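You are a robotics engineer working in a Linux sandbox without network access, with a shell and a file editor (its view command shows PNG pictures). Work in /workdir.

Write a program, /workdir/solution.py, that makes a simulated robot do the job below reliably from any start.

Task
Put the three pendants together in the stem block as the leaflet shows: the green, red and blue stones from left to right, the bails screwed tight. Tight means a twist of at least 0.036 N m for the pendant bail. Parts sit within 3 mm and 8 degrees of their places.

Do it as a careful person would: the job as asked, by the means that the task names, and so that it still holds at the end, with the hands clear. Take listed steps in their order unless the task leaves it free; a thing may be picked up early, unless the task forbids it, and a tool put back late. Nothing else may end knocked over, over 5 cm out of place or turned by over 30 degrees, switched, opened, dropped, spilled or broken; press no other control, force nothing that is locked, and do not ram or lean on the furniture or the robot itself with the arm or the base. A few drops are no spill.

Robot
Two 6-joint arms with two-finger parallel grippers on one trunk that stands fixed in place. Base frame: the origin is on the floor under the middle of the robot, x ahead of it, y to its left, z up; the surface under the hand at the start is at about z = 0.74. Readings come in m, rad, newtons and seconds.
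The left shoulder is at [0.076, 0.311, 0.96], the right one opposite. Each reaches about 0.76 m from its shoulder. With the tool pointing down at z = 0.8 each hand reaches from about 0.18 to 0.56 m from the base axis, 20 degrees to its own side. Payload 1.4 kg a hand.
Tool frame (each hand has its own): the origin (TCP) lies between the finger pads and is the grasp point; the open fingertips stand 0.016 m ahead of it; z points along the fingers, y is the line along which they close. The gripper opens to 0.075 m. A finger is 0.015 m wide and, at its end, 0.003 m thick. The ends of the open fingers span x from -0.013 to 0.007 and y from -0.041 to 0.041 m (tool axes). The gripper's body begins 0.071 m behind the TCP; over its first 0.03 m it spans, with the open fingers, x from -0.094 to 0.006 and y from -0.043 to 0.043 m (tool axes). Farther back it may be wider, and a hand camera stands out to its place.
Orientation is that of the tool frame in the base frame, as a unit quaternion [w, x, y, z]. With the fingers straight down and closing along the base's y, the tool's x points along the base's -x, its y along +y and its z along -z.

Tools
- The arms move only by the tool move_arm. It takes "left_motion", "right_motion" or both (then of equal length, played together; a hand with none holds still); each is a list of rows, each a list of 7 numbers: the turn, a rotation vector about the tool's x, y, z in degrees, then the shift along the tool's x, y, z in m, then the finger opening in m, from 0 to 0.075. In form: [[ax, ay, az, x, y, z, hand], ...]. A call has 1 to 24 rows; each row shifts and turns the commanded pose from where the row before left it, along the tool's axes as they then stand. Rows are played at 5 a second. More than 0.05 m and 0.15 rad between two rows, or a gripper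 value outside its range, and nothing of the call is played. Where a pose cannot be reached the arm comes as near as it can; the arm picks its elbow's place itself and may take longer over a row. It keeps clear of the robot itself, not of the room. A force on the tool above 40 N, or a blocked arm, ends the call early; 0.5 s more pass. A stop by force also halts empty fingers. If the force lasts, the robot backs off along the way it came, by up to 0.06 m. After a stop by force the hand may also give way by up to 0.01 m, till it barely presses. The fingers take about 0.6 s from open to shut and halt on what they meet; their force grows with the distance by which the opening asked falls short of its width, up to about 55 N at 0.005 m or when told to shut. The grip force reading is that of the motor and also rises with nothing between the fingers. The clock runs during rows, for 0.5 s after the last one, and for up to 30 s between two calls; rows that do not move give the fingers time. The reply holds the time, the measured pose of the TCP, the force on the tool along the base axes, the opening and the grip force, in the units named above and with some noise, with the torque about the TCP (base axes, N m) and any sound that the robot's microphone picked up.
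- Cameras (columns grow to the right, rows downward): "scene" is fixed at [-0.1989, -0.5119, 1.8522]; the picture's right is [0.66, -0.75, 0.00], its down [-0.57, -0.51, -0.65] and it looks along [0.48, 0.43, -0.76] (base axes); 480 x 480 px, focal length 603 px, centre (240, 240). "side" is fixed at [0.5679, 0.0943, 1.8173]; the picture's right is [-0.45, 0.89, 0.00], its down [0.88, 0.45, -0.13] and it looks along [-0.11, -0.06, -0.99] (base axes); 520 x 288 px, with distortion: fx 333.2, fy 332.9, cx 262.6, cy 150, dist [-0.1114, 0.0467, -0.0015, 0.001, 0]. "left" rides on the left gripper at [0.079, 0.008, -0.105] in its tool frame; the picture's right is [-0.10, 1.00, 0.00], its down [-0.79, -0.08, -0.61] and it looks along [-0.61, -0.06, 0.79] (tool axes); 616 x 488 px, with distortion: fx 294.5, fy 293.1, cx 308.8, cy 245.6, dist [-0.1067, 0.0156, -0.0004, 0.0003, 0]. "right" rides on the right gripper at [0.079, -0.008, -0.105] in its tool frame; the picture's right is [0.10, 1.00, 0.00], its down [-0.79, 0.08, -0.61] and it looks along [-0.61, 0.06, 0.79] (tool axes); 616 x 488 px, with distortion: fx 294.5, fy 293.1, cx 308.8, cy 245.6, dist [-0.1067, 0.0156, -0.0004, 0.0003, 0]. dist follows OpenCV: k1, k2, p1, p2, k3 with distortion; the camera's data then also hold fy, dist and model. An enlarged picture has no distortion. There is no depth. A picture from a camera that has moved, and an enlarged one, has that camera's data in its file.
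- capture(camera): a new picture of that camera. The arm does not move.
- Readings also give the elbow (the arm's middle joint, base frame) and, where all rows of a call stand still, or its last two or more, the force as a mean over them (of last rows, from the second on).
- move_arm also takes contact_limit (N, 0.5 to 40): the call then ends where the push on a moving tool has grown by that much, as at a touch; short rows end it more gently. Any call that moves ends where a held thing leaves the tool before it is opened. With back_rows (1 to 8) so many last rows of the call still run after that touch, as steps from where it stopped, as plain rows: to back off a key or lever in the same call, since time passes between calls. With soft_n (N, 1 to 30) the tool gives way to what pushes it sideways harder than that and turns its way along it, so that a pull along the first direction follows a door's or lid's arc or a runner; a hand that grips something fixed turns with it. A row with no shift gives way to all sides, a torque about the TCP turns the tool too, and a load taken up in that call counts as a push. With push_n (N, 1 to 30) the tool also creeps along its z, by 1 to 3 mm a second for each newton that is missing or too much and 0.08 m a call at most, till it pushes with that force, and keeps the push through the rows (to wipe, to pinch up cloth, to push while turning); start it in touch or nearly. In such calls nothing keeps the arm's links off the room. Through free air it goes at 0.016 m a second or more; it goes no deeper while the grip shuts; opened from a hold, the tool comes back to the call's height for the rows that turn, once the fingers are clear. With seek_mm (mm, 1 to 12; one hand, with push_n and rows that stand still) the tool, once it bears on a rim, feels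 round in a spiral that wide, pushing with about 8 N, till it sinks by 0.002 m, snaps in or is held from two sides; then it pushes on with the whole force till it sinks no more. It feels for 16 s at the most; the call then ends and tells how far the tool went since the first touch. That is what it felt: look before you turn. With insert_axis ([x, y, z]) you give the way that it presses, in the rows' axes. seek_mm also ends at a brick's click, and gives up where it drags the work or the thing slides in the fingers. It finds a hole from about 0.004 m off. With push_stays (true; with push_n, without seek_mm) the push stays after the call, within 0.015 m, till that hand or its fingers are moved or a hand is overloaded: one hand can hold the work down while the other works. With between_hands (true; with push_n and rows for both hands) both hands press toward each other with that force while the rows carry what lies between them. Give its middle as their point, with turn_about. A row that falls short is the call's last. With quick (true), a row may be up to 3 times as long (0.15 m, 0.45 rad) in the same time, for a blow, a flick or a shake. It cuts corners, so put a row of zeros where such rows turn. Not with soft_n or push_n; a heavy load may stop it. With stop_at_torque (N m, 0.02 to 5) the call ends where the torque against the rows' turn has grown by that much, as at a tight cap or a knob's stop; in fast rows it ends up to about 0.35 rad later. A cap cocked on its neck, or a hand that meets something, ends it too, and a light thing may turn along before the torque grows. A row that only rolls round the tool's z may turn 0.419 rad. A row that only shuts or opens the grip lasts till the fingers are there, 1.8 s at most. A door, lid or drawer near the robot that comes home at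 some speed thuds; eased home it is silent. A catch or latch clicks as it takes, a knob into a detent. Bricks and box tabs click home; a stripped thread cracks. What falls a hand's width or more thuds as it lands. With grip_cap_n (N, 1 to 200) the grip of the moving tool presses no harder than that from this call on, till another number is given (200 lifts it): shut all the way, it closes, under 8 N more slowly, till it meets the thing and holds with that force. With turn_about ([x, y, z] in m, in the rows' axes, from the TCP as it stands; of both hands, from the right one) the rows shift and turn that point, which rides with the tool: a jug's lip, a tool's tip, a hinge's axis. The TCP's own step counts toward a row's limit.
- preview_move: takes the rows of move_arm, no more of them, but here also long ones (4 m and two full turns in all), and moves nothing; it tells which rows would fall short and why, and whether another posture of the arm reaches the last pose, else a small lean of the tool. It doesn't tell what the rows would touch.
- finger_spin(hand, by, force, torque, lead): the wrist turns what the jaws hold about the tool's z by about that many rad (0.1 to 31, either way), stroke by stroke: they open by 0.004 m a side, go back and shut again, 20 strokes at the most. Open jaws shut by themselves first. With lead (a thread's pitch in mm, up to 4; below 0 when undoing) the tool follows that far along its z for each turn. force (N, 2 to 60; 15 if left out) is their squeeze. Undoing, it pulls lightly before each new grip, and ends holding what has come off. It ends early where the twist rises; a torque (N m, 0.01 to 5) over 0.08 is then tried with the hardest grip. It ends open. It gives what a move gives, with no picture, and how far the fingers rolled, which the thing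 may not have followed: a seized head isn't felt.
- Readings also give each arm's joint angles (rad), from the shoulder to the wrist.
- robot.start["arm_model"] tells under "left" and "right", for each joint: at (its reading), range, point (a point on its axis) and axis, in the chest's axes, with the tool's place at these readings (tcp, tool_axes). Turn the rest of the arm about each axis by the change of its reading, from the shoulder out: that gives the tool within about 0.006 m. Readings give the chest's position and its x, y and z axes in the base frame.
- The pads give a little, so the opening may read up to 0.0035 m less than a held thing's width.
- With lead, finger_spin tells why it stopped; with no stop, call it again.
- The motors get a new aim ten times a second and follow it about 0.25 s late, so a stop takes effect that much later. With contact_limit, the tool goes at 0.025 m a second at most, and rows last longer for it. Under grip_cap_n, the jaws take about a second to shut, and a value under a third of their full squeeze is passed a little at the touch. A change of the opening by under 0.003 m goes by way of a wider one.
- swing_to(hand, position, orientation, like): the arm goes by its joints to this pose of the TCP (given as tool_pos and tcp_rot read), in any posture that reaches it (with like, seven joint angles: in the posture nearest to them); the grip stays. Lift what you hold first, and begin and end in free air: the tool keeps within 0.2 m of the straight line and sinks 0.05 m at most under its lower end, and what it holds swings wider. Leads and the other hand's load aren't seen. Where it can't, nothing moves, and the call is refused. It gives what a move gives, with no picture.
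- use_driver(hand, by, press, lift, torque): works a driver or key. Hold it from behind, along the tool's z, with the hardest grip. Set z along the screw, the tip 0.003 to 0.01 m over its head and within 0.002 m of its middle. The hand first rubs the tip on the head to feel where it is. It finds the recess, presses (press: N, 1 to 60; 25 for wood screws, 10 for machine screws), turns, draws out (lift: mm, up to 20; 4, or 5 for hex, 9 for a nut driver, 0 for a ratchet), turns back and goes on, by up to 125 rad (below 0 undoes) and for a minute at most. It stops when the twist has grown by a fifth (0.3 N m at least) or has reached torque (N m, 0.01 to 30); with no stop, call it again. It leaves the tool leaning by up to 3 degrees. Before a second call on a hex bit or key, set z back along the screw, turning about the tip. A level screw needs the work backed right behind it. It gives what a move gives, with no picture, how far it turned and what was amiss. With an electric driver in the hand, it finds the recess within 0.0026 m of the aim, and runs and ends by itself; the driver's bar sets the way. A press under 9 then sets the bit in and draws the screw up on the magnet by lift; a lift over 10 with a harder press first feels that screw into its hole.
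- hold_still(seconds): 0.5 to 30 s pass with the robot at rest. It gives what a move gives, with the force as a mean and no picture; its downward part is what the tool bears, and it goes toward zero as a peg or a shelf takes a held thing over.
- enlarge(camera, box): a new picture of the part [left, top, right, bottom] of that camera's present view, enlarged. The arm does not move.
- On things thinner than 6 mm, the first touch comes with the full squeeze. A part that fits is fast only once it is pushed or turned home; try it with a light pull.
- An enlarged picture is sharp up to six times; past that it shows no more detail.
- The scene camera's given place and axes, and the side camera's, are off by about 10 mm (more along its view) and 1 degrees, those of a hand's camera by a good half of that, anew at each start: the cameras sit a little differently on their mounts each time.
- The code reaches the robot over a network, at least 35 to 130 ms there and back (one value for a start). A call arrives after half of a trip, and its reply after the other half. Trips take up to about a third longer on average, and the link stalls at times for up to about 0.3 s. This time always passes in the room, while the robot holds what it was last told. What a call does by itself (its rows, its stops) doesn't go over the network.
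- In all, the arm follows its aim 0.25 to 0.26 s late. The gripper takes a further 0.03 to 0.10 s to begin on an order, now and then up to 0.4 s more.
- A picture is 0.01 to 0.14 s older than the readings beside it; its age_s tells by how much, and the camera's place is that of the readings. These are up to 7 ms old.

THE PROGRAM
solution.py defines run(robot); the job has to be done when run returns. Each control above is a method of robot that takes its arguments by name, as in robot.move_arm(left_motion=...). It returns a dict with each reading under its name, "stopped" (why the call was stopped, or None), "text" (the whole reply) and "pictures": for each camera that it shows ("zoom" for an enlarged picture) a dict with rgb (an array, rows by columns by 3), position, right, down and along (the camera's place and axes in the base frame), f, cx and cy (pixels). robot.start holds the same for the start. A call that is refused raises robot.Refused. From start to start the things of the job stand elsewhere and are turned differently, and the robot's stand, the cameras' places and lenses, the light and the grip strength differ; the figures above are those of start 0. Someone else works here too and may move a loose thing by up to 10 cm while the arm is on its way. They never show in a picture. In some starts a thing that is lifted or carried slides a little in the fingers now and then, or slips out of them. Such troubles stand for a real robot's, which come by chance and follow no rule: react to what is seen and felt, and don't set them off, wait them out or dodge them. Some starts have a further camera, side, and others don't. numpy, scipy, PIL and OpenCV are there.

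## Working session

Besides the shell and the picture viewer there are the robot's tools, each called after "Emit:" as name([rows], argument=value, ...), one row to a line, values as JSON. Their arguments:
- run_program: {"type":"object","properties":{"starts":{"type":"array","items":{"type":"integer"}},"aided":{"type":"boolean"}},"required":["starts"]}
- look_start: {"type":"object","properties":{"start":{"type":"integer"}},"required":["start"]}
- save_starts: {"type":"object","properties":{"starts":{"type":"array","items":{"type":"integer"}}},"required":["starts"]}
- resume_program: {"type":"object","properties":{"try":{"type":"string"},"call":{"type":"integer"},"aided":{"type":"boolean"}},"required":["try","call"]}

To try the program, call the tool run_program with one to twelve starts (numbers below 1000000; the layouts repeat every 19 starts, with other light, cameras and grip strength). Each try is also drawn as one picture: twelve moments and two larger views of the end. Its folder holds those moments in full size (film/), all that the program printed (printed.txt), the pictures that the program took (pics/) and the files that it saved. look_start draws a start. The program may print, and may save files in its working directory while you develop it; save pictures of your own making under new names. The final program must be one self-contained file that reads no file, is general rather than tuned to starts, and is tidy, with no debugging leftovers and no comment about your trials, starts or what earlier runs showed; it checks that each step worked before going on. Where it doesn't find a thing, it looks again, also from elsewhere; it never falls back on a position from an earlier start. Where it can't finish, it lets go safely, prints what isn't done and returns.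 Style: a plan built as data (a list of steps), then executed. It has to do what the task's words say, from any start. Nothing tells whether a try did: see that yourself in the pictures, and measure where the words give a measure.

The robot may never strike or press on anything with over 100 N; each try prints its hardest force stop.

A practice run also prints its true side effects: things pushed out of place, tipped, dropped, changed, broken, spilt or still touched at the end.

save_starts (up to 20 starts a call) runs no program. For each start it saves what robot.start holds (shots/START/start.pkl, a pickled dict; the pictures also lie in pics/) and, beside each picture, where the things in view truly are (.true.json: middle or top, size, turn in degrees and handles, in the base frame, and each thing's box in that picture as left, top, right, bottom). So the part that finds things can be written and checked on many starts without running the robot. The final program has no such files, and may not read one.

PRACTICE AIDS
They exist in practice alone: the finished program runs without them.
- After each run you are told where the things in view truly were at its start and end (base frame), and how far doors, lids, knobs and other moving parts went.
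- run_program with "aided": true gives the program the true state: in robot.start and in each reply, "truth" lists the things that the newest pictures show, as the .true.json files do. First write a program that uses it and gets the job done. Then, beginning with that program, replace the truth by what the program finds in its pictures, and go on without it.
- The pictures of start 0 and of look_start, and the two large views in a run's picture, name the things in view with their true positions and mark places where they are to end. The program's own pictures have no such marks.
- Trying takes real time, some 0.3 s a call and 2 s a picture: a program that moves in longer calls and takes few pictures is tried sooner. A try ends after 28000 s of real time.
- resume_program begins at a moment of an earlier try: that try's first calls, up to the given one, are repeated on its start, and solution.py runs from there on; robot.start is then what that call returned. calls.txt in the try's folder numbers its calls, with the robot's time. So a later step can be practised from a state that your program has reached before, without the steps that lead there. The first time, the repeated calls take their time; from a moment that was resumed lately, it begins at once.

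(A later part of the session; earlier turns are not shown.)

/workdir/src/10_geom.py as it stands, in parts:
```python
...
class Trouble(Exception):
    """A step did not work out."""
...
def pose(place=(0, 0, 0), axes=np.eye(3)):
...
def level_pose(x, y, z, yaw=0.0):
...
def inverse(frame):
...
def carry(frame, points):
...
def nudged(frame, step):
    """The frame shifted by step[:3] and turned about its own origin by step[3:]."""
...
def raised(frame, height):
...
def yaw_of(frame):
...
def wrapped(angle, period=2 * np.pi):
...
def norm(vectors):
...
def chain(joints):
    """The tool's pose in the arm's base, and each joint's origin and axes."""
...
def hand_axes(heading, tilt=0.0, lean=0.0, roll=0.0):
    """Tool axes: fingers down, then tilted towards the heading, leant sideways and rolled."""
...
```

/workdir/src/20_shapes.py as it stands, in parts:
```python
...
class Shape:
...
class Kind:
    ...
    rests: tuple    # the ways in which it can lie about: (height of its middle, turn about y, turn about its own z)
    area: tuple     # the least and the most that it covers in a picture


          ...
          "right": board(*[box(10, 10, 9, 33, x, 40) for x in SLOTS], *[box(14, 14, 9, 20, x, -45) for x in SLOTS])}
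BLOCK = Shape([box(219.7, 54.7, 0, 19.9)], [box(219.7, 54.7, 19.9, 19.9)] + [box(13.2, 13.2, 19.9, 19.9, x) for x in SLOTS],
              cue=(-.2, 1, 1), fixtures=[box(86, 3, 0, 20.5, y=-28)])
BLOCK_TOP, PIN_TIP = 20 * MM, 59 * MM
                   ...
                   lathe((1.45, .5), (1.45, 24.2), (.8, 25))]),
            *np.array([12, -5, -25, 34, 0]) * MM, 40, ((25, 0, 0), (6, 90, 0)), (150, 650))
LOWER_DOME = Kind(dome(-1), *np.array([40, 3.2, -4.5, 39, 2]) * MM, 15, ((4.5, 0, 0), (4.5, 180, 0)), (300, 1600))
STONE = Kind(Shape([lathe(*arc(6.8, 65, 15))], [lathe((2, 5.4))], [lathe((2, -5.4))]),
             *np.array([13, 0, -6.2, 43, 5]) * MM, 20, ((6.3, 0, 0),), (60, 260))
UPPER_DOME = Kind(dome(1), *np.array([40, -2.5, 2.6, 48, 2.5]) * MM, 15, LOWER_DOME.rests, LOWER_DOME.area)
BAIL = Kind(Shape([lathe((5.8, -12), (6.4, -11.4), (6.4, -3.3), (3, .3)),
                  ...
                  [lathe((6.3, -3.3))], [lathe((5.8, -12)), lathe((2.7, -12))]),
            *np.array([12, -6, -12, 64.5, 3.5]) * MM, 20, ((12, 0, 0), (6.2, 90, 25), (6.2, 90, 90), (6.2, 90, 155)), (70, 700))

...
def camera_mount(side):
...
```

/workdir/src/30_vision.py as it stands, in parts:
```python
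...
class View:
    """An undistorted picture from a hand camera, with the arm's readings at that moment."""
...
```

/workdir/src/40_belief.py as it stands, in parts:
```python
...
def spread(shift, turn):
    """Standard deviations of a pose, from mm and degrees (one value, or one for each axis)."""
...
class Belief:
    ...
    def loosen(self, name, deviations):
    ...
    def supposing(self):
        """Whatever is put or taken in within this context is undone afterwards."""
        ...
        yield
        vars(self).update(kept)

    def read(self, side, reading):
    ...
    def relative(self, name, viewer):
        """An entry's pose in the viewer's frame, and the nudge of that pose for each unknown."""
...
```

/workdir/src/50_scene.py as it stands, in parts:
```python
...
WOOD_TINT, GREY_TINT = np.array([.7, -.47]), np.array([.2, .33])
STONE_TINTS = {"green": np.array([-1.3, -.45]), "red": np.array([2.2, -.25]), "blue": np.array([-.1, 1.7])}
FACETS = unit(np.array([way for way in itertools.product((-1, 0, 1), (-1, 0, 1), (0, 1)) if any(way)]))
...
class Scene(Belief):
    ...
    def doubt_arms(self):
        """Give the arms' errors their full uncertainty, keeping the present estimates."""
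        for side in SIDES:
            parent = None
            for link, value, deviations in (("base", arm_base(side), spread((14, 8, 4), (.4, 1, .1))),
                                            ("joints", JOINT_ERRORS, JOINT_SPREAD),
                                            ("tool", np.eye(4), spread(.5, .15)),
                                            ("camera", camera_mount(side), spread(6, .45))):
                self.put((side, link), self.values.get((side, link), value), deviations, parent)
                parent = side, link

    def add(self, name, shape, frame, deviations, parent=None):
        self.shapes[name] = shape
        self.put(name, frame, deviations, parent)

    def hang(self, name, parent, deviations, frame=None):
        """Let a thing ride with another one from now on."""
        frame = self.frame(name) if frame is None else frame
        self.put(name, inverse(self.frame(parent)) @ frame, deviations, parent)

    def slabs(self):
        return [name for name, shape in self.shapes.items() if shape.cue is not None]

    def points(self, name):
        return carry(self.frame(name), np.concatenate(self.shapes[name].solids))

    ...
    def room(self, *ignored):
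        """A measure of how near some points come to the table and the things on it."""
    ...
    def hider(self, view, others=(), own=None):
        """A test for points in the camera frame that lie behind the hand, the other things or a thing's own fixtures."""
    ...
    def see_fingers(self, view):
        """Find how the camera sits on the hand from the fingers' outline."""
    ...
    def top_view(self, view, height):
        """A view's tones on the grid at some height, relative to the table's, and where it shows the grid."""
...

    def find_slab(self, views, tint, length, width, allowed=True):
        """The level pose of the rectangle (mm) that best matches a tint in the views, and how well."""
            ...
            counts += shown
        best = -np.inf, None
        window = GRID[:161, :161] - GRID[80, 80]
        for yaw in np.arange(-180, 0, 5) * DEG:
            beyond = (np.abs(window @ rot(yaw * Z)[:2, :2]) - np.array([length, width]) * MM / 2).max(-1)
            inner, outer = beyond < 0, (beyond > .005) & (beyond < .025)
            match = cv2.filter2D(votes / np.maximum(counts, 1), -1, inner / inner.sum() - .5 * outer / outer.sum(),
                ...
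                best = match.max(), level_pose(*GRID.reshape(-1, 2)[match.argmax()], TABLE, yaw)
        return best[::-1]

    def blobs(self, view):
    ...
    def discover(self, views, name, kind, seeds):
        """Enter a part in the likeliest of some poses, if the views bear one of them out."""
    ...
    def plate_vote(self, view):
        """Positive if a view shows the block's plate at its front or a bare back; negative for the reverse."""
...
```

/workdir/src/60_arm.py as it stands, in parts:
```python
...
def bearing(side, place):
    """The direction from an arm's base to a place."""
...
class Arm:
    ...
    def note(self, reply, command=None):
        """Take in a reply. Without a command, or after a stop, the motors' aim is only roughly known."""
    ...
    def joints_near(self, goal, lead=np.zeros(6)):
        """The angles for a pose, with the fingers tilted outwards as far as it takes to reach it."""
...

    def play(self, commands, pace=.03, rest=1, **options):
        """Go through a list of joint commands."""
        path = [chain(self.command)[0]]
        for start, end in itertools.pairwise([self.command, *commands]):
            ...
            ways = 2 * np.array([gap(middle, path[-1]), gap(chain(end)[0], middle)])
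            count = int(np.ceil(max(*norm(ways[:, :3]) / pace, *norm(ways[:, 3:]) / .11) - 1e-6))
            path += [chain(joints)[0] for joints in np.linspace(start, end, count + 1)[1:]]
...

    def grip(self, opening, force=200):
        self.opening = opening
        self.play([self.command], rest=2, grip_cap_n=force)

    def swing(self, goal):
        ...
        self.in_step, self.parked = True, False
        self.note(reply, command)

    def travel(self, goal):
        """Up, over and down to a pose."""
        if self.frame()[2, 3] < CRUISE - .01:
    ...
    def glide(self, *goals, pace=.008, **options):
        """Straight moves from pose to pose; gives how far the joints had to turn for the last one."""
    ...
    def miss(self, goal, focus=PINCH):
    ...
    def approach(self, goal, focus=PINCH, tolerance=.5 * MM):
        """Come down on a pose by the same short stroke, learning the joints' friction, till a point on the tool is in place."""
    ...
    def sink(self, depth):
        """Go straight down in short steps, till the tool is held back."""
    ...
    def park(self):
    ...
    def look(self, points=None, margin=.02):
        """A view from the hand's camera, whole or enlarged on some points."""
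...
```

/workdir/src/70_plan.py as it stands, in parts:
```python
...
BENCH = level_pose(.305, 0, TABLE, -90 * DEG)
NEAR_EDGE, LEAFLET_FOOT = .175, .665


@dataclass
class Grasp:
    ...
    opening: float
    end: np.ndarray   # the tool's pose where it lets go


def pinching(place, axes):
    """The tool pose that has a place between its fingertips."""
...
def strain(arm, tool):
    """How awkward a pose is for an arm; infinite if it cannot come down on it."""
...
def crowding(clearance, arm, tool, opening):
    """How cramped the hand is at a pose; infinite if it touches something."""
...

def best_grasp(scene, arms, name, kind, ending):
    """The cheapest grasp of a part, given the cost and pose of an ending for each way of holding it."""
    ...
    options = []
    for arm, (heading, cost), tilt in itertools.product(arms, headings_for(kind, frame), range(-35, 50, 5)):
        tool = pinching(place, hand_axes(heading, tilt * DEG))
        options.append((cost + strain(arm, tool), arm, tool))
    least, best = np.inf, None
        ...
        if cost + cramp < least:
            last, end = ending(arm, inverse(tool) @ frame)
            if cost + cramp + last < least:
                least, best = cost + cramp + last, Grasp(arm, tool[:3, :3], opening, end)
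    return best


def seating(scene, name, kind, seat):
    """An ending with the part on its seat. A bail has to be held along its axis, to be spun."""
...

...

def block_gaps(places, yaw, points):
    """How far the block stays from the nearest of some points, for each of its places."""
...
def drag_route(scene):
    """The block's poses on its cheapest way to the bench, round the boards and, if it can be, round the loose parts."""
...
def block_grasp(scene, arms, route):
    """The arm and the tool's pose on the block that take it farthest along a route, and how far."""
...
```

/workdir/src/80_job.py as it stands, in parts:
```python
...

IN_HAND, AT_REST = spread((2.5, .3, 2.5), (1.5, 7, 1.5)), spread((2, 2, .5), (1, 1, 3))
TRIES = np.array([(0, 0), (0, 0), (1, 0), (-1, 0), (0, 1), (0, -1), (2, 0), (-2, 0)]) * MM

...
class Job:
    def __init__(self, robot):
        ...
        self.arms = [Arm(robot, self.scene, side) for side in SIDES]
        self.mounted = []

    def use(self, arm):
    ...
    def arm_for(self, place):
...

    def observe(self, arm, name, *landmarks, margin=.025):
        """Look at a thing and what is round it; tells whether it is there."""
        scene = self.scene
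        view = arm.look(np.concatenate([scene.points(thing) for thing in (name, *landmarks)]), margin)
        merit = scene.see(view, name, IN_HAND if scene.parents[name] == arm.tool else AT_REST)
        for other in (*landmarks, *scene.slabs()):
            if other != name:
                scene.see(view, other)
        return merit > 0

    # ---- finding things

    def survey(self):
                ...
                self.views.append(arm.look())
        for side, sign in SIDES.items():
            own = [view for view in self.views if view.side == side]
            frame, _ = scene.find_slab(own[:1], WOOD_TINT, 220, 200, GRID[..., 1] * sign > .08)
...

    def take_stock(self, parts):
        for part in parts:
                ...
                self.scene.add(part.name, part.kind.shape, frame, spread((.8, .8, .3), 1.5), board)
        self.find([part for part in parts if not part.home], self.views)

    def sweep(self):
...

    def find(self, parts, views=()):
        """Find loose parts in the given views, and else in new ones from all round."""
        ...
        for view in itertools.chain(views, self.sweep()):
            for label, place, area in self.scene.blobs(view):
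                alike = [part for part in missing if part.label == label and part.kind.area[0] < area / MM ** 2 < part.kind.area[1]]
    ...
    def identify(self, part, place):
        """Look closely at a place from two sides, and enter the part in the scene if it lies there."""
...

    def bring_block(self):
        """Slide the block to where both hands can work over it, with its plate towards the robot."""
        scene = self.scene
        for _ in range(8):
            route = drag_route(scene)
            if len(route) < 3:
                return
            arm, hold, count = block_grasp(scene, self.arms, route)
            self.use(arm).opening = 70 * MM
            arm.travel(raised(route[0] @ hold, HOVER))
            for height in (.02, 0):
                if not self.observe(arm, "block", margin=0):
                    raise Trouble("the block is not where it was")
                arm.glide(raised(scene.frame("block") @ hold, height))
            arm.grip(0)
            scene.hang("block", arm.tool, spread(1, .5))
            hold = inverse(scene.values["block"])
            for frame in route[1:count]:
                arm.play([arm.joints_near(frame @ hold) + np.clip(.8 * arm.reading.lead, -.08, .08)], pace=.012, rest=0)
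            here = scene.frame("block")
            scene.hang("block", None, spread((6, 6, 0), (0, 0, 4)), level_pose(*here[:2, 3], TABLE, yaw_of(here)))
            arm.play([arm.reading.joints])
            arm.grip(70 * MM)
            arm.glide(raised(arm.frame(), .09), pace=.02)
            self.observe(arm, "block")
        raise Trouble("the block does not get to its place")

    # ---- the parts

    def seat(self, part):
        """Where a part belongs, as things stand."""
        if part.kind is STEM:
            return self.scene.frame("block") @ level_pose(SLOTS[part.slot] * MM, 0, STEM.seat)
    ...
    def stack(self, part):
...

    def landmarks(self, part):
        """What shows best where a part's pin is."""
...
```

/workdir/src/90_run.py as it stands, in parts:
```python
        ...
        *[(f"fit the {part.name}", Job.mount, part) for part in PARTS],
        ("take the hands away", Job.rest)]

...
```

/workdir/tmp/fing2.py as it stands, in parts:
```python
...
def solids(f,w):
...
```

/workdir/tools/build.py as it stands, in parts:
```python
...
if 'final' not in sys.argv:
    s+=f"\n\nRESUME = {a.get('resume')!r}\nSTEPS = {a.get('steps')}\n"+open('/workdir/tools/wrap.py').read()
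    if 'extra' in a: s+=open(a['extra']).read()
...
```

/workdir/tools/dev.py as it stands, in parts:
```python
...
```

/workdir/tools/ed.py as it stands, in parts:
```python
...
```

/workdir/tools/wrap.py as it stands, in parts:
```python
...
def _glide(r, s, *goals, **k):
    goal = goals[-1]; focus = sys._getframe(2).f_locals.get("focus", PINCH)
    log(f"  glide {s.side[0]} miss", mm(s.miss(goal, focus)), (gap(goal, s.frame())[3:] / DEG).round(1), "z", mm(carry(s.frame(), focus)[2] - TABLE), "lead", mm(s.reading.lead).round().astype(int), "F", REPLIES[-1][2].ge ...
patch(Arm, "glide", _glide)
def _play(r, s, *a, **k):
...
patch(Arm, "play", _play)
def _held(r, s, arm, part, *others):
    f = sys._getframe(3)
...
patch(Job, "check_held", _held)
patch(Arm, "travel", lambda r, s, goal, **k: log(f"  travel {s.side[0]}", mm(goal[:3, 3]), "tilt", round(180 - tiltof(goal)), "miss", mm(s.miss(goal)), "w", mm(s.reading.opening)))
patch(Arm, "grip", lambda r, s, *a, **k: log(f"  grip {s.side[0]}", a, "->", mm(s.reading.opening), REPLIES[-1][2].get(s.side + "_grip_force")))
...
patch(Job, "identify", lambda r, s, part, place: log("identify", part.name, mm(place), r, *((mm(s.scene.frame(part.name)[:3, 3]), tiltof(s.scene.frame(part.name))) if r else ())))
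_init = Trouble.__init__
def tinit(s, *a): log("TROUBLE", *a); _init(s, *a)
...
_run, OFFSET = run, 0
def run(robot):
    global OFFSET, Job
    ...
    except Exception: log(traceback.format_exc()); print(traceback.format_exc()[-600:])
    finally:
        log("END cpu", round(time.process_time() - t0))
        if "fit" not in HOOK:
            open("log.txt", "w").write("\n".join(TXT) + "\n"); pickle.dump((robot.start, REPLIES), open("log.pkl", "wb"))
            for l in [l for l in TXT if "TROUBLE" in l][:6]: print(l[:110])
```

```bash
cd /workdir && cat > tmp/creep4.py <<'EOF'
import pickle,numpy as np,sys
sys.path.insert(0,'tools')
from dev import load
m=load('20')
from scipy.spatial.transform import Rotation
np.set_printoptions(precision=1,suppress=True,linewidth=200)
def cam(p): return m.pose(p['position'],Rotation.from_matrix(np.c_[p["right"],p["down"],p["along"]]).as_matrix())
def tool(q,side): return m.pose(q[side+'_tool_pos'],Rotation.from_quat(np.array(q[side+'_tcp_rot'])[[1,2,3,0]]).as_matrix())
run,side=sys.argv[1:3]
s,R=pickle.load(open(f'/workdir/runs/{run}/log.pkl','rb'))
N=m.inverse(m.camera_mount(side))
def d(p,q):
    T=cam(p)@N; return 1e3*(T[:3,:3].T@(np.array(q[side+'_tool_pos'])-T[:3,3])), 1e3*(np.array(q[side+'_tool_pos'])-T[:3,3])
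print('start',*d(s['pictures'][side],s), s['pictures'][side]['position'], s['pictures'][side]['right'])
for i,(n,k,r) in enumerate(R):
    if n=='enlarge' and k['camera']==side and 't' in R[i-1][2]:
        q=R[i-1][2];print(i+1,R[i-1][0][:5],*d(r['pictures']['zoom'],q),np.round(q[side+'_joint angles'],1), list(R[i-1][2]['pictures']), *([d(q['pictures'][side],q)[0]] if side in q['pictures'] else []))
print(r.keys(), [x[2] for x in R if x[0]=='enlarge'][0])
EOF
python tmp/creep4.py 018_start7 right
```

```text
start [ 0.8 -0.3 -3.2] [-0.8 -0.2  3.2] [ 0.2 -0.5  1.1] [-0.1  1.  -0. ]
29 swing [ 1.1 -1.3 -3.1] [-0.  -1.3  3.3] [-0.   0.4  0.   2.   1.   1.6 -0. ] []
31 swing [ 0.6 -0.2 -2.2] [-1.5 -0.3  1.7] [ 0.   0.   0.   1.6  1.1  1.6 -0. ] []
33 swing [ 0.4  0.8 -2.4] [0.1 1.6 2. ] [0.3 0.7 0.  1.1 1.3 2.  1.5] []
35 swing [ 0.8 -1.2 -3.8] [-0.7 -1.3  3.8] [0.1 0.7 0.  1.4 1.1 1.6 0. ] []
37 swing [ 1.3 -1.4 -2.7] [ 0.  -2.7  1.9] [-0.3  0.2  0.   2.   0.6  1.  -1.6] []
39 swing [ 0.5  0.  -2.4] [-1.8 -0.   1.7] [-0.   0.2  0.   1.7  0.6  1.6 -0. ] []
41 swing [ 0.5 -2.6 -2.5] [-0.7 -3.2  1.6] [0.4 0.2 0.  1.9 0.4 1.6 0. ] []
43 swing [-0.7 -1.3 -1.5] [ 0.6 -1.2  1.6] [0.6 0.  0.  1.8 0.8 1.6 0. ] []
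45 swing [ 1.5  0.9 -2.8] [-1.3  0.   3. ] [0.2 0.5 0.  1.5 0.9 1.1 0.6] []
47 swing [ 2.5 -2.5 -2.4] [ 1.2 -2.4  3.3] [ 0.9  0.4  0.   1.7  0.8  1.9 -0.7] []
49 swing [-0.  -0.4 -2.6] [-0.1 -0.6  2.5] [ 0.7  0.2  0.   1.6  1.2  1.6 -0. ] []
51 move_ [ 0.4  0.3 -2.4] [-1.   0.4  2.2] [0.6 0.6 0.  1.6 0.7 1.7 1. ] []
53 move_ [ 1.9 -1.1 -3. ] [ 0.7 -2.7  2.4] [ 0.5  0.6  0.   1.6  0.7  1.4 -1. ] []
56 move_ [ 1.8 -0.9 -3.1] [ 0.4 -2.7  2.5] [ 0.5  0.9  0.   1.   0.9  1.4 -1. ] []
59 move_ [ 0.7  0.3 -2.4] [-1.3  0.5  2.1] [0.5 0.9 0.  1.  0.9 1.7 0.9] []
69 move_ [ 1.5 -0.8 -2.8] [-0.7 -2.3  2.3] [ 0.1  0.6  0.   1.7  0.6  1.4 -1. ] []
71 move_ [ 0.7  1.  -2.5] [-0.4  1.5  2.3] [0.1 0.6 0.  1.7 0.6 1.7 1. ] []
73 move_ [ 0.6  0.6 -2.4] [-0.8  1.1  2.2] [0.3 0.2 0.  2.2 0.5 1.7 1. ] []
75 move_ [ 1.3 -1.  -3. ] [-0.1 -2.3  2.6] [ 0.2  0.2  0.   2.2  0.5  1.4 -1. ] []
77 move_ [ 1.3 -0.8 -2.9] [-0.8 -2.1  2.4] [-0.   0.4  0.   1.9  0.6  1.4 -1. ] []
80 move_ [ 0.7  0.7 -2.2] [-0.5  1.3  2. ] [0.  0.4 0.  1.9 0.6 1.7 1. ] []
121 move_ [ 0.9 -0.8 -2.7] [-0.3 -2.8  0.7] [ 0.6 -0.   0.   2.3 -0.   1.1 -0.2] []
123 move_ [ 0.8 -0.8 -2.6] [-0.3 -2.7  0.7] [ 0.6 -0.   0.   2.3 -0.   1.1 -0.2] []
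190 move_ [ 0.4  0.  -2.5] [-1.5 -0.7  2. ] [-0.9 -0.   0.   2.2  0.8  1.  -0.8] []
192 move_ [ 0.3  0.  -2.6] [-1.4 -0.7  2.1] [-0.9 -0.   0.   2.2  0.8  1.  -0.8] []
dict_keys(['stopped', 'text', 't', 'left_tool_pos', 'left_tcp_rot', 'left_force', 'left_torque', 'left_gripper_width', 'left_grip_force', 'left_joint angles', 'left_elbow', 'right_tool_pos', 'right_tcp_rot', 'right_force', 'right_torque', 'right_gripper_width', 'right_grip_force', 'right_joint angles', 'right_elbow', 'right hand out of reach, approached as far as the arm can', "right joints allow a turn about the tool's z of", 'chest position', 'chest axes', 'pictures']) {'stopped': None, 'text': '1.89 times; it has an f, cx and cy of its own', '1.89 times; it has an f, cx and cy of its own': '', 'pictures': {'zoom': {'position': array([0.2, 0.3, 1. ]), 'right': array([ 0.1,  1. , -0. ]), 'down': array([ 0.9, -0.1,  0.3]), 'along': array([ 0.3, -0.1, -0.9]), 'f': 556.7, 'cx': 303.5, 'cy': 228.2, 'age_s': 0.099}}}
```

```bash
cd /workdir && tools/lg 018_start13 108 135 "board:|glide|=" | head -30; python tools/replay.py 018_start13 120 122 cols=2 w=800
```

```text
 109 fit left stem: sup 0.98 sur 3.9 d [1.5 -0.1 0.6] [-0.6 -4.6 0.5] 
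 109 fit left stem: sup 0.97 sur 1.4 d [2.5 -0.2 -0.] [-0.7 -6.2 0.7] 
 111 travel l [340.1 69.6 912.] tilt 0 miss [-0.6 -0.5 2.2] w 11.1
 113 travel r [330.4 11.7 928.8] tilt 62 miss [-3.4 10.6 8.6] w 75.0
 114 travel l [339.6 72.3 911.9] tilt 19 miss [-0.4 0.5 2.8] w 11.1
 115 SHOW left stem 0
 116 travel l [338.4 78.9 908.8] tilt 64 miss [0.4 0.2 3.] w 11.1
 117 SHOW left stem 45
 119 travel r [250. -420. 950.] tilt 0 miss [-1.4 -1.1 0.5] w 75.0
 120 travel l [305.9 109. 820.] tilt 19 miss [-0.3 -0.3 1.3] w 11.1
 121 fit left stem: sup 0.93 sur 1.0 d [-0.1 0.7 0.4] [-0.7 -0.1 0.] 
 121 fit left stem: sup 0.97 sur 1.0 d [-0.2 2.2 1.3] [-2. -0.3 -0.5] 
 121 fit block: sup 0.56 sur 2.4 d [1.5 -1.2 0.5] [-0.1 -0.2 -0.1] 
 121 mouth off [-1.4 2.2 26.9] [0.5 -0.4 -0.5]
 123 fit left stem: sup 0.95 sur 0.9 d [-0. 0.6 0.4] [-0.5 -0.1 0.] 
 123 fit block: sup 0.72 sur 1.8 d [0.1 -0.9 0.1] [-0.1 -0.1 -0.1] 
 123 mouth off [-0. 0.3 11.] [0.1 -0.3 -0.]
 126 fit left stem: sup 0.93 sur 0.8 d [-0. 0.4 0.3] [-0.4 -0.1 -0.] 
 126 fit left stem: sup 0.93 sur 0.7 d [-0.1 1.4 0.9] [-1.3 -0.3 0.3] 
 126 fit block: sup 0.74 sur 1.2 d [0.4 -0.4 0.2] [-0.1 -0. 0.] 
 126 mouth off [-0.8 0.9 2.4] [-0. -0.5 0.1]
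 132 sink 4.8 went [0.1 -0.3 -4.5] F [1.2, 1.0, 2.5]
 133 sink 9.6 went [0.2 -0.4 -4.8] F [0.0, 1.0, 5.2]
 134 fit left stem: sup 0.88 sur 0.9 d [-0. 0.2 0.1] [-0.2 -0.1 0.] 
 134 fit left stem: sup 0.89 sur 0.5 d [0.1 -0.6 -0.3] [2.5 0.1 0.] 
 134 fit block: sup 0.58 sur 1.1 d [0.5 -0.5 0.2] [-0.1 -0.1 0.] 
 134 mouth off [-0.1 0.8 -1.4] [-0.1 -0.8 0.1]Traceback (most recent call last):
  File "/workdir/tools/replay.py", line 70, in <module>
    else: im=np.array(Image.open(m.FILES[n-m.OFFSET]).convert('RGB').resize((1232,976)))
                                 ~~~~~~~^^^^^^^^^^^^
KeyError: 120
```

```bash
cd /workdir && python tools/replay.py 018_start13 121 126 flex cols=2 w=800
```

```text
(no output)
```

View /workdir/tmp/m.png

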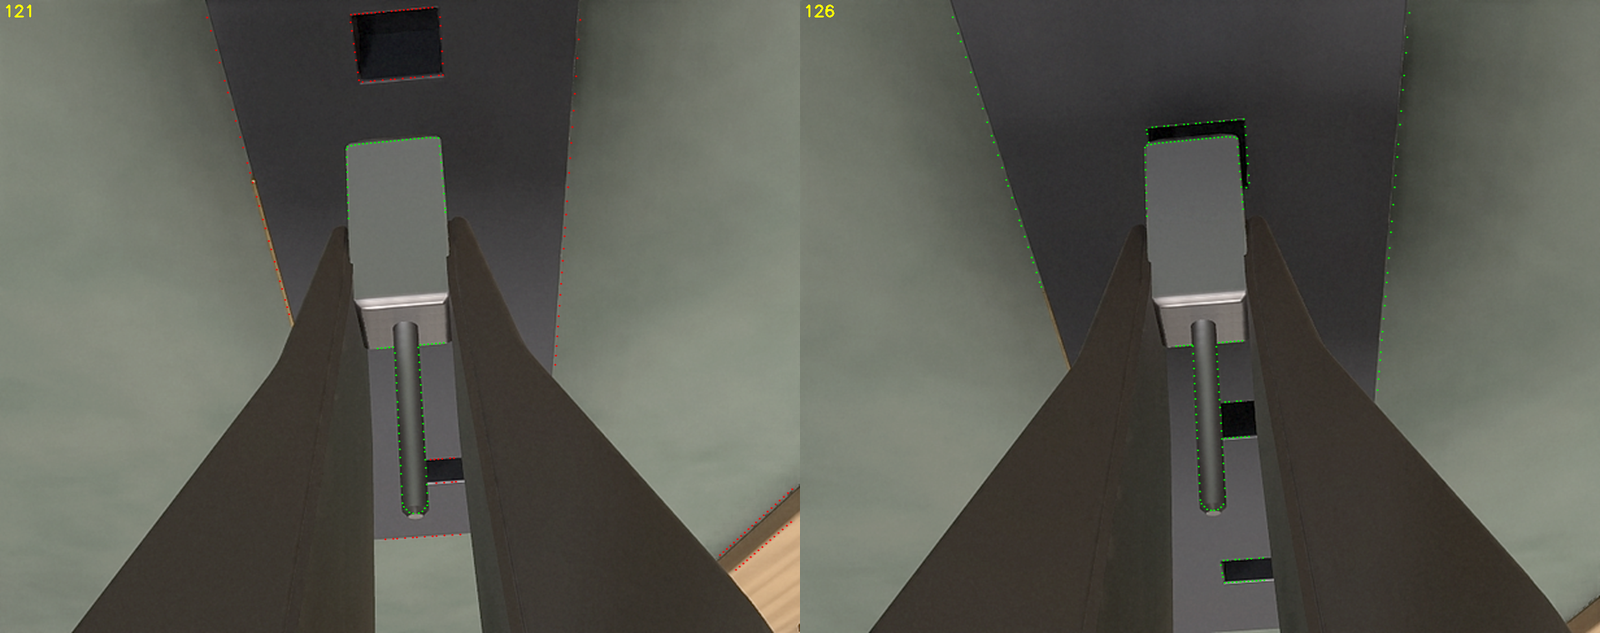

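```bash
cd /workdir && python - <<'EOF'
import sys;sys.path.insert(0,'tools')
from ed import ed
ed('60',('        picture = reply["pictures"]["zoom"]',''),'        return View(reply["pictures"]["zoom"], self.side, self.reading)\n')
EOF
cat > tmp/blk.py <<'EOF'
import sys;sys.path.insert(0,'/workdir/tools')
from replay import *
os.chdir('/workdir/tmp')
res={}
def hook(m,n,sc,view,name,exp,f):
    if name!='block' or view.focal<700: return
    h=sc.hider(view,sc.shapes,name);cov=np.diag(m.spread(1,.3)**2)
    for key in [(219.7,w,13.2,19.9) for w in (53.2,53.6,54,54.4,54.7)]+[(219.7,53.8,s,19.9) for s in (12.4,12.8,13.2,13.6,14)]+[(L,53.8,13.2,19.9) for L in (219,220.4)]:
        L,w,s,z=key
        sh=m.Shape([m.box(L,w,0,z)],[m.box(L,w,z,z)]+[m.box(s,s,z,z,x) for x in m.SLOTS],cue=m.BLOCK.cue)
        g=view.fit(sh,f.frame,cov,h)
        if g: res.setdefault(key,[]).append(g.support)
for run,up in (('018_start13',190),('018_start7',180)):
    replay(run,up,'flex',hook)
for k,v in res.items(): print(k,len(v),np.mean(v).round(3),np.percentile(v,[10,50,90]))
EOF
python tmp/blk.py
```

```text
(219.7, 53.2, 13.2, 19.9) 33 0.866 [0.7 0.9 1. ]
(219.7, 53.6, 13.2, 19.9) 33 0.947 [0.9 1.  1. ]
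(219.7, 54, 13.2, 19.9) 33 0.915 [0.8 0.9 1. ]
(219.7, 54.4, 13.2, 19.9) 33 0.771 [0.6 0.8 0.9]
(219.7, 54.7, 13.2, 19.9) 33 0.643 [0.5 0.6 0.8]
(219.7, 53.8, 12.4, 19.9) 33 0.92 [0.9 0.9 1. ]
(219.7, 53.8, 12.8, 19.9) 33 0.949 [0.9 1.  1. ]
(219.7, 53.8, 13.2, 19.9) 33 0.94 [0.9 1.  1. ]
(219.7, 53.8, 13.6, 19.9) 33 0.853 [0.7 0.9 0.9]
(219.7, 53.8, 14, 19.9) 33 0.787 [0.7 0.8 0.9]
(219, 53.8, 13.2, 19.9) 33 0.941 [0.9 1.  1. ]
(220.4, 53.8, 13.2, 19.9) 33 0.942 [0.9 1.  1. ]
```

```bash
cd /workdir && cp -r src old/src_v2 && python - <<'EOF'
import sys;sys.path.insert(0,'tools')
from ed import ed
ed('20','BLOCK = Shape([box(219.7, 54.7, 0, 19.9)], [box(219.7, 54.7, 19.9, 19.9)] + [box(13.2, 13.2, 19.9, 19.9, x) for x in SLOTS],',
 'BLOCK = Shape([box(219.7, 53.7, 0, 19.9)], [box(219.7, 53.7, 19.9, 19.9)] + [box(13, 13, 19.9, 19.9, x) for x in SLOTS],',
 'box(86, 3, 0, 20.5, y=-28)','box(86, 3, 0, 20.5, y=-27.5)',
 '[12, -5, -25, 34, 0]','[12, -5, -25, 34, -1]','[40, -2.5, 2.6, 48, 2.5]','[40, -2, 2.6, 48, 2.5]','[12, -6, -12, 64.5, 3.5]','[12, -6, -12, 64.5, 1]',
 '    area: tuple     # the least','    steady: float   # from how many degrees of tilt it rights itself\n    area: tuple     # the least',
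 '((25, 0, 0), (6, 90, 0)), (150','((25, 0, 0), (6, 90, 0)), 16, (150','(4.5, 180, 0)), (300','(4.5, 180, 0)), 30, (300',
 '((6.3, 0, 0),), (60','((6.3, 0, 0),), 18, (60','LOWER_DOME.rests, LOWER_DOME.area','LOWER_DOME.rests, 30, LOWER_DOME.area','(6.2, 90, 155)), (70','(6.2, 90, 155)), 26, (70')
ed('40','''        yield
        vars(self).update(kept)''','''        try:
            yield
        finally:
            vars(self).update(kept)''')
ed('50','''    def slabs(self):''','''    def forget(self, name):
        self.shapes.pop(name, None)
        self.parents[name] = None

    def slabs(self):''',
('    def find_slab(self','        best = -np.inf, None'),'''    def find_slab(self, views, name):
        """Enter a board or the block where the views show a rectangle of its size and tint."""
        shape, tint, allowed = SLABS[name]
        votes, counts = np.zeros((2, *GRID.shape[:2]), np.float32)
        for view in views:
            tones, shown = self.top_view(view, TABLE + .01)
            votes += shown * np.where((norm(tones[..., 1:] - tint) < .5 * norm(tint)) & (tones[..., 0] < .9), 1, -1)
            counts += shown
''','- np.array([length, width]) * MM / 2).max(-1)','- shape.solids[0].max(0)[:2]).max(-1)',
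'inner, outer = beyond < 0, (beyond > .005) & (beyond < .025)','inner, outer = beyond < .001, (beyond > .006) & (beyond < .026)',
'        return best[::-1]\n','''        reverse = name in self.shapes and self.frame(name)[:3, 0] @ best[1][:3, 0] < 0
        self.add(name, shape, best[1] @ level_pose(0, 0, 0, np.pi * reverse), spread((25, 25, 0), (0, 0, 8)))
''',
'STONE_TINTS =','''SLABS = {**{f"{side} board": (BOARDS[side], WOOD_TINT, GRID[..., 1] * sign > .05) for side, sign in SIDES.items()},
         "block": (BLOCK, GREY_TINT, True)}
STONE_TINTS =''',
'return [name for name, shape in self.shapes.items() if shape.cue is not None]','return [name for name in self.shapes if name in SLABS]')
ed('60','def play(self, commands, pace=.03, rest=1, **options):\n        """Go through a list of joint commands."""','def play(self, commands, pace=.03, rest=1, **options):\n        """Go through a list of joint commands."""\n        turn = .25 if options.get("quick") else .11',
'/ .11) - 1e-6','/ turn) - 1e-6',
'''    def grip(self, opening, force=200):
''','''    def hold(self):
        """Take back the leads, so that the arm does not creep on."""
        self.play([self.reading.joints + self.leads.mean(0)], rest=0)

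    def grip(self, opening, force=200):
        self.hold()
''',
'''        self.note(reply, command)

''','''        self.note(reply, command)
        self.play([self.command])

''')
ed('70',('def seating(','def block_gaps'),'''def seating(scene, name, kind, seat, slant):
    """An ending with the part on its seat, for a hand that holds it at no more than some slant."""
    clearance = scene.room(name)

    def ending(arm, held):
        held = right_way_up(kind, held)
        if held[2, 2] > -np.cos(slant * DEG) or abs(held[1, 2]) > .2:
            return np.inf, None
        tools = [seat @ level_pose(0, 0, kind.let_go, turn * DEG) @ inverse(held) for turn in range(0, 360, 90 if kind is STEM else 15)]
        costs = [strain(arm, tool) for tool in tools]
        costs = [cost + (crowding(clearance, arm, raised(tool, 4 * MM), kind.width + 6 * MM) if cost < np.inf else 0)
                 for cost, tool in zip(costs, tools)]
        return min(costs), tools[np.argmin(costs)]
    return ending


def staging(scene, name, kind):
    """An ending with the part on a free spot near the arm: upright, or else lying so that the next grasp can right it."""
    clearance = scene.room(name)

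    @functools.cache
    def choices(arm):
        spots = [np.array([x, SIDES[arm.side] * y, TABLE + 6 * MM]) for x, y in SPOTS]
        spot = max(spots, key=lambda spot: min(.07, *(norm(scene.points(other) - spot).min() for other in scene.shapes if other != name)))
        tools = np.array([pinching(spot, hand_axes(bearing(arm.side, spot) + turn * DEG, tilt * DEG))
                          for turn in range(-90, 91, 15) for tilt in TILTS])
        return tools, np.array([strain(arm, tool) + crowding(clearance, arm, tool, kind.width + 14 * MM) for tool in tools])

    def ending(arm, held):
        tools, costs = choices(arm)
        axes = tools[:, :3, :3] @ right_way_up(kind, held)[:3, 2]
        tilts = np.arccos((np.abs(axes) if kind is STONE else axes)[:, 2].clip(-1, 1)) / DEG
        askew = np.abs(axes @ rot(bearing(arm.side, tools[0, :3, 3]) * Z)[:, 1:]).sum(1)
        costs = costs + np.where(tilts < kind.steady, 15 * tilts / kind.steady, 50 + 40 * askew)
        tool = tools[costs.argmin()]
        return costs.min(), raised(tool, TABLE - carry(tool @ held, np.concatenate(kind.shape.solids))[:, 2].min())
    return ending


''','range(-35, 50, 5)):\n        tool = pinching(place','TILTS):\n        tool = pinching(place',
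'NEAR_EDGE, LEAFLET_FOOT = .175, .665\n','NEAR_EDGE, LEAFLET_FOOT = .175, .665\nSPOTS = [(.32, y) for y in (.27, .21, .33, .39)]\nTILTS = range(-35, 50, 5)\n',
"    end: np.ndarray   # the tool's pose where it lets go\n","",
'''            last, end = ending(arm, inverse(tool) @ frame)
''','''            last = ending(arm, inverse(tool) @ frame)[0]
''','opening, end)','opening)',
'def best_grasp(','''def right_way_up(kind, held):
    """A part's pose in the hand; a stone is taken to have its top towards the wrist."""
    return held @ pose(axes=DOWN) if kind is STONE and held[2, 2] > 0 else held


def best_grasp(''')
ed('80',('    def observe(self','    # ---- finding'),'''    def observe(self, arm, name, *landmarks, margin=.025):
        """Look at a thing and what is round it; gives the names of those that are there."""
        scene = self.scene
        view = arm.look(np.concatenate([scene.points(thing) for thing in (name, *landmarks) if thing == name or thing not in SLABS]), margin)
        plays = {name: IN_HAND if scene.parents[name] == arm.tool else AT_REST}
        return {thing for thing in dict.fromkeys((name, *landmarks, *scene.slabs())) if scene.see(view, thing, plays.get(thing))}

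    def lose(self, part, where):
        self.scene.forget(part.name)
        raise Trouble(f"the {part.name} is not {where}")

''',
('        for side, sign in SIDES.items():\n            own','    def take_stock'),'''        for side in SIDES:
            own = [view for view in self.views if view.side == side]
            scene.find_slab(own[:1], f"{side} board")
            for view in own:
                scene.see(view, f"{side} board")
        scene.doubt_arms()
        for view in fingers:
            scene.see_fingers(view)
        self.find_slabs()
        if sum(scene.plate_vote(view) for view in self.views) < 0:
            scene.values["block"] = scene.values["block"] @ level_pose(0, 0, 0, np.pi)

    def find_slabs(self):
        merits = dict.fromkeys(SLABS, 0)
        for name in SLABS:
            self.scene.find_slab(self.views, name)
        for view in self.views:
            for name in sorted(SLABS, key=lambda name: name != f"{view.side} board"):
                merits[name] += self.scene.see(view, name)
        if min(merits.values()) < 3:
            raise Trouble(f"the {min(merits, key=merits.get)} is not to be seen")

''',
'        self.find([part for part in parts if not part.home], self.views)','        self.find([part for part in parts if part.name not in self.scene.shapes])',
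('    def find(self, parts','            for label, place, area in self.scene.blobs'),'''    def find(self, parts):
        """Find loose parts in the latest views, and else in new ones from all round."""
        missing, tried = list(parts), []
        for view in itertools.chain(self.views, self.sweep()):
''',
('    def bring_block(self','    # ---- the parts'),'''    def bring_block(self):
        """Slide the block to where both hands can work over it, with its plate towards the robot."""
        scene = self.scene
        for _ in range(8):
            route = drag_route(scene)
            if len(route) < 3 or (np.abs(gap(BENCH, route[0])) < spread((25, 35, 10), 15)).all():
                return
            arm, hold, count = block_grasp(scene, self.arms, route)
            self.use(arm).opening = 70 * MM
            arm.travel(raised(route[0] @ hold, HOVER))
            for height in (.02, 0):
                if "block" not in self.observe(arm, "block", margin=0):
                    raise Trouble("the block is not where it was")
                arm.glide(raised(scene.frame("block") @ hold, height))
            arm.grip(0)
            scene.hang("block", arm.tool, spread(1, .5))
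            try:
                for frame in route[1:count] + 2 * [route[count - 1]]:
                    if abs(arm.reading.opening - 53 * MM) > 6 * MM:
                        raise Trouble("the block is not in the fingers")
                    aim = arm.joints_near(frame @ inverse(scene.values["block"]))
                    arm.play([aim + np.clip(.8 * arm.reading.lead, -.08, .08)], pace=.012, rest=0)
            finally:
                here = scene.frame("block")
                scene.hang("block", None, spread((8, 8, 0), (0, 0, 6)), level_pose(*here[:2, 3], TABLE, yaw_of(here)))
            arm.grip(70 * MM)
            arm.glide(raised(arm.frame(), .09), pace=.02)
            if "block" not in self.observe(arm, "block"):
                raise Trouble("the block is not where it was let go")
        raise Trouble("the block does not get to its place")

''',
('    def landmarks(self',''),'''    def landmark(self, part):
        """What shows best where a part's pin or socket is."""
        return ["block", *(other.name for other in self.mounted if other.slot == part.slot and other != part and other.kind is not STONE)][-1]

    def pick(self, part):
        """Take a part so that it can be seated, or failing that, so that it can be set down more handily."""
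        scene, name, kind = self.scene, part.name, part.kind
        grasp = (best_grasp(scene, self.arms, name, kind, seating(scene, name, kind, self.seat(part), 41))
                 or best_grasp(scene, self.arms, name, kind, staging(scene, name, kind)))
        if grasp is None:
            raise Trouble(f"no hand can take the {name}")
        arm = self.use(grasp.arm)

        def goal(height):
            return raised(pinching(carry(scene.frame(name), kind.grip * Z), grasp.axes), height)

        def check():
            if name not in self.observe(arm, name):
                self.lose(part, "where it was")
        arm.opening = grasp.opening
        arm.travel(goal(HOVER))
        check()
        arm.glide(goal(.014))
        check()
        for _ in range(3):
            arm.approach(goal(0), tolerance=1.1 * MM)
            arm.hold()
            check()
            if norm(arm.miss(goal(0))) < 1.8 * MM:
                break
        arm.grip(0, kind.squeeze)
        held = right_way_up(kind, inverse(arm.frame()) @ scene.frame(name))
        if kind is STEM:
            face = max((*held[:3, :2].T, *-held[:3, :2].T), key=lambda normal: normal[1])
            held = nudged(held, np.r_[0, 0, 0, np.cross(face, Y)])
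        held[1, 3] -= carry(held, kind.grip * Z)[1]
        scene.put(name, held, spread((.7, .4, .5), (2, 2, 1)), arm.tool)
        self.held = arm, part
        arm.glide(raised(arm.frame(), HOVER))
        self.check_held()

    def check_held(self, *landmarks):
        """Look at the part in the hand; tells whether the landmarks are there too."""
        arm, part = self.held
        if not -4 * MM < arm.reading.opening - part.kind.width < 2.5 * MM:
            self.held = None
            self.lose(part, "in the fingers")
        return self.observe(arm, part.name, *landmarks) >= set(landmarks)

    def release(self, parent, deviations, frame=None):
        (arm, part), self.held = self.held, None
        self.scene.hang(part.name, parent, deviations, frame)
        arm.grip(part.kind.width + 12 * MM)
        arm.glide(raised(arm.frame(), HOVER))

    def set_down(self):
        """Put the part in the hand on a free spot of the table; gives the spot."""
        scene, (arm, part) = self.scene, self.held
        ending = staging(scene, part.name, part.kind)
        arm.travel(raised(ending(arm, scene.values[part.name])[1], HOVER))
        self.check_held()
        goal = ending(arm, scene.values[part.name])[1]
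        arm.glide(raised(goal, .02), raised(goal, .008))
        arm.sink(1.5 * MM - arm.miss(goal)[2])
        self.release(None, AT_REST)
        scene.forget(part.name)
        return scene.frame(part.name)[:3, 3]

    def insert(self, end):
        """Bring the part in the hand down on its pin or into its socket."""
        scene, (arm, part) = self.scene, self.held
        kind, landmark = part.kind, self.landmark(part)
        entry = (BLOCK_TOP if kind is STEM else PIN_TIP) - kind.seat - kind.mouth

        def goal(height, aside=(0, 0)):
            seat, held = self.seat(part), scene.values[part.name]
            yaw = yaw_of(inverse(seat) @ end @ held)
            yaw -= wrapped(yaw, np.pi / 2) * (kind is STEM)
            tool = seat @ level_pose(0, 0, entry + height, yaw) @ inverse(held)
            return pose(aside[0] * np.cross(tool[:3, 1], Z) + aside[1] * tool[:3, 1]) @ tool, carry(held, kind.mouth * Z)
        arm.travel(goal(.035)[0])
        if not self.check_held(landmark):
            raise Trouble(f"the {landmark} is not where it was")
        for aside in TRIES:
            arm.glide(goal(.012)[0])
            self.check_held(landmark)
            arm.approach(*goal(.003, aside), tolerance=.7 * MM)
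            self.check_held(landmark)
            if norm(arm.miss(*goal(.003, aside))[:2]) > .8 * MM:
                arm.approach(*goal(.003, aside), tolerance=.7 * MM)
            arm.sink(-arm.miss(*goal(kind.let_go - entry))[2])
            if self.has_taken(landmark) if kind is BAIL else self.has_sunk(landmark, (entry + kind.let_go) / 2):
                return
            arm.glide(raised(arm.frame(), max(.003, arm.miss(*goal(.006))[2])))
        raise Trouble(f"the {part.name} does not go in")

    def has_sunk(self, landmark, height):
        """Whether the part in the hand is less than some height above its seat. The stem may lean under it."""
        scene, (arm, part) = self.scene, self.held
        with scene.supposing():
            self.check_held()
            return (inverse(self.seat(part)) @ scene.frame(part.name))[2, 3] < height

    def has_taken(self, dome):
        """Whether the bail in the hand has taken on its thread: the dome under it then follows a light pull."""
        scene, (arm, part) = self.scene, self.held
        low = arm.frame()
        for lift in (.005, .007, .009):
            if arm.miss(low)[2] > -.004:
                arm.glide(raised(low, lift))
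        with scene.supposing():
            scene.loosen(dome, spread((2, 2, 5), 2))
            taken = self.check_held(dome) and scene.relative(part.name, dome)[0][2, 3] < PIN_TIP - BAIL.mouth - UPPER_DOME.seat
        if taken:
            arm.glide(low)
        return taken

    def mount(self, part):
        """Put a part in its place, setting it down on the way as often as it takes to get a handy grip."""
        scene, name, kind = self.scene, part.name, part.kind
        for _ in range(6):
            if name not in scene.shapes:
                self.find([part])
            self.pick(part)
            arm = self.held[0]
            cost, end = seating(scene, name, kind, self.seat(part), 48)(arm, scene.values[name])
            if cost < np.inf:
                break
            self.identify(part, self.set_down())
        else:
            raise Trouble(f"the {name} cannot be stood up")
        self.insert(end)
        seat = self.seat(part)
        seat = seat @ level_pose(0, 0, 0, yaw_of(inverse(seat) @ scene.frame(name)))
        self.release((*self.stack(part), "block")[0], SEATED, seat)
        seen = name in self.observe(arm, name, self.landmark(part))
        if not seen or norm(scene.frame(name)[:3, 3] - self.seat(part)[:3, 3]) > 3 * MM:
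            self.lose(part, "in its place")
        self.mounted.append(part)

    def screw(self, part):
        """Turn a bail stroke by stroke, till it stays behind while the fingers slip round it."""
        scene, name, dome = self.scene, part.name, self.landmark(part)
        arm = self.arm_for(self.seat(part)[:3, 3])

        def stroke():
            place = carry(self.seat(part), (BAIL.grip + 1.5 * MM) * Z)
            return [pinching(place, hand_axes(bearing(arm.side, place) + turn * DEG)) for turn in np.linspace(70, -70, 11)]

        def loop_angle():
            view = arm.look(np.r_[scene.points(name), scene.points(dome)], .015)
            scene.see(view, "block")
            scene.see(view, dome, AT_REST)
            seeds = [(level_pose(0, 0, BAIL.seat - UPPER_DOME.seat + 1.5 * MM, yaw * DEG), spread((1, 1, 2), (2, 2, 12)), dome)
                     for yaw in range(0, 180, 30)]
            if not scene.discover([view], name, BAIL, seeds):
                raise Trouble(f"the {name} is not on its stem")
            return yaw_of(scene.frame(name))
        arm.opening = 30 * MM
        arm.travel(raised(stroke()[0], HOVER))
        loop_angle()
        arm.glide(stroke()[0])
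        angle, slips = loop_angle(), 0
        for _ in range(32):
            arm.grip(0, BAIL.squeeze)
            arm.glide(*stroke()[1:], quick=True)
            gripped = abs(arm.reading.opening - BAIL.width) < 2 * MM
            arm.grip(30 * MM)
            arm.glide(*stroke()[-2::-1], quick=True)
            before, angle = angle, loop_angle()
            slips = slips + 1 if gripped and abs(wrapped(angle - before, np.pi)) < 20 * DEG else 0
            if slips == 2:
                return
        raise Trouble(f"the {name} does not get tight")

    # ---- after trouble, and at the end

    def rest(self):
        """Empty the hands safely and take them away."""
        if self.held:
            self.set_down()
        for arm in self.arms:
            if not arm.parked:
                arm.grip(min(OPEN, max(arm.opening, arm.reading.opening + 12 * MM)))
                arm.park()

    def recover(self):
        self.rest()
        self.views = list(self.sweep())
        self.find_slabs()
''','        self.mounted = []\n','        self.views, self.mounted, self.held = [], [], None\n',
'IN_HAND, AT_REST = spread((2.5, .3, 2.5), (1.5, 7, 1.5)), spread((2, 2, .5), (1, 1, 3))','IN_HAND, AT_REST = spread((2.5, .3, 2.5), (1.5, 7, 1.5)), spread((2, 2, .5), (1, 1, 3))\nSEATED = spread((.3, .3, .25), (.3, .3, 2.5))')
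ed('90','''        ("take the hands''','''        *[(f"tighten the {part.name}", Job.screw, part) for part in PARTS if part.kind is BAIL],
        ("take the hands''',
('def run(robot):',''),'''def attempt(job, step, arguments):
    """Do a step, taking stock anew after each trouble; gives the last trouble if it never works."""
    for again in range(4):
        try:
            if again:
                job.recover()
            return step(job, *arguments)
        except (Trouble, job.robot.Refused) as error:
            trouble = error
    return trouble


def run(robot):
    job = Job(robot)
    for number, (_, step, *arguments) in enumerate(PLAN):
        trouble = attempt(job, step, arguments)
        if trouble:
            with contextlib.suppress(Trouble, robot.Refused):
                job.rest()
            print(f"Stopped, since {trouble}. Not done: " + "; ".join(title for title, *_ in PLAN[number:]))
            return
'''
)
ed('/workdir/tools/wrap.py',('def _held(','patch(Arm, "travel"'),'''def _held(r, s, *others):
    f = sys._getframe(2)
    if f.f_code.co_name != "insert": f = f.f_back
    arm = s.held[0]
    if f.f_code.co_name == "insert": log("   mouth off", -mm(arm.miss(*f.f_locals["goal"](0))), (gap(f.f_locals["goal"](0)[0], arm.frame())[3:] / DEG).round(1), *(["gap", mm(s.scene.relative(s.held[1].name, others[0])[0][:3, 3])] if s.held[1].kind is BAIL and others else []))
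patch(Job, "check_held", _held)
patch(Job, "recover", None, lambda s: log("RECOVER"))
patch(Job, "set_down", None, lambda s: log("SETDOWN"))
''','"F", REPLIES[-1][2].get(s.side + "_force"))\npatch(Arm, "glide"','"F", REPLIES[-1][2].get(s.side + "_force"), "Tz", REPLIES[-1][2].get(s.side + "_torque")[2], "w", mm(s.reading.opening))\npatch(Arm, "glide"',
'_init = Trouble','patch(Scene, "discover", lambda r, s, views, n, *a: log("   = discover", n, r, *((mm(s.values[n][:3, 3]), "tilt", tiltof(s.frame(n)), "yaw", round(yaw_of(s.frame(n)) / DEG)) if r else ())))\n_init = Trouble')
EOF
cat tools/lay.py; python tools/build.py
```

```text
import json,glob,pickle,sys
def truth(s):
    T={}
    for f in sorted(glob.glob(f'shots/{s}/pics/*.true.json')):
        for t in json.load(open(f))['things']:
            T[(t['name'],tuple(t['centre']))]=t
    return list(T.values())
if __name__=='__main__':
  for s in map(int,sys.argv[1:]):
    T=truth(s);d=pickle.load(open(f'shots/{s}/start.pkl','rb'))
    print('==',s,len(T),d['left_tool_pos'],d['right_tool_pos'],d['chest position'],d['pictures']['scene']['position'])
    for n in ['stem block','pendant stem','pierced dome','stone','bail']:
        print('  ',n,' | '.join(f"{t['name'][0] if n=='stone' else ''}{t['centre'][0]:.3f} {t['centre'][1]:.3f} {t['centre'][2]:.3f} y{t['yaw']:.0f} t{t['tilt']}" for t in T if n in t['name']), set(tuple(t['size']) for t in T if n in t['name']) if n!='pierced dome' else '')
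1664 lines
```

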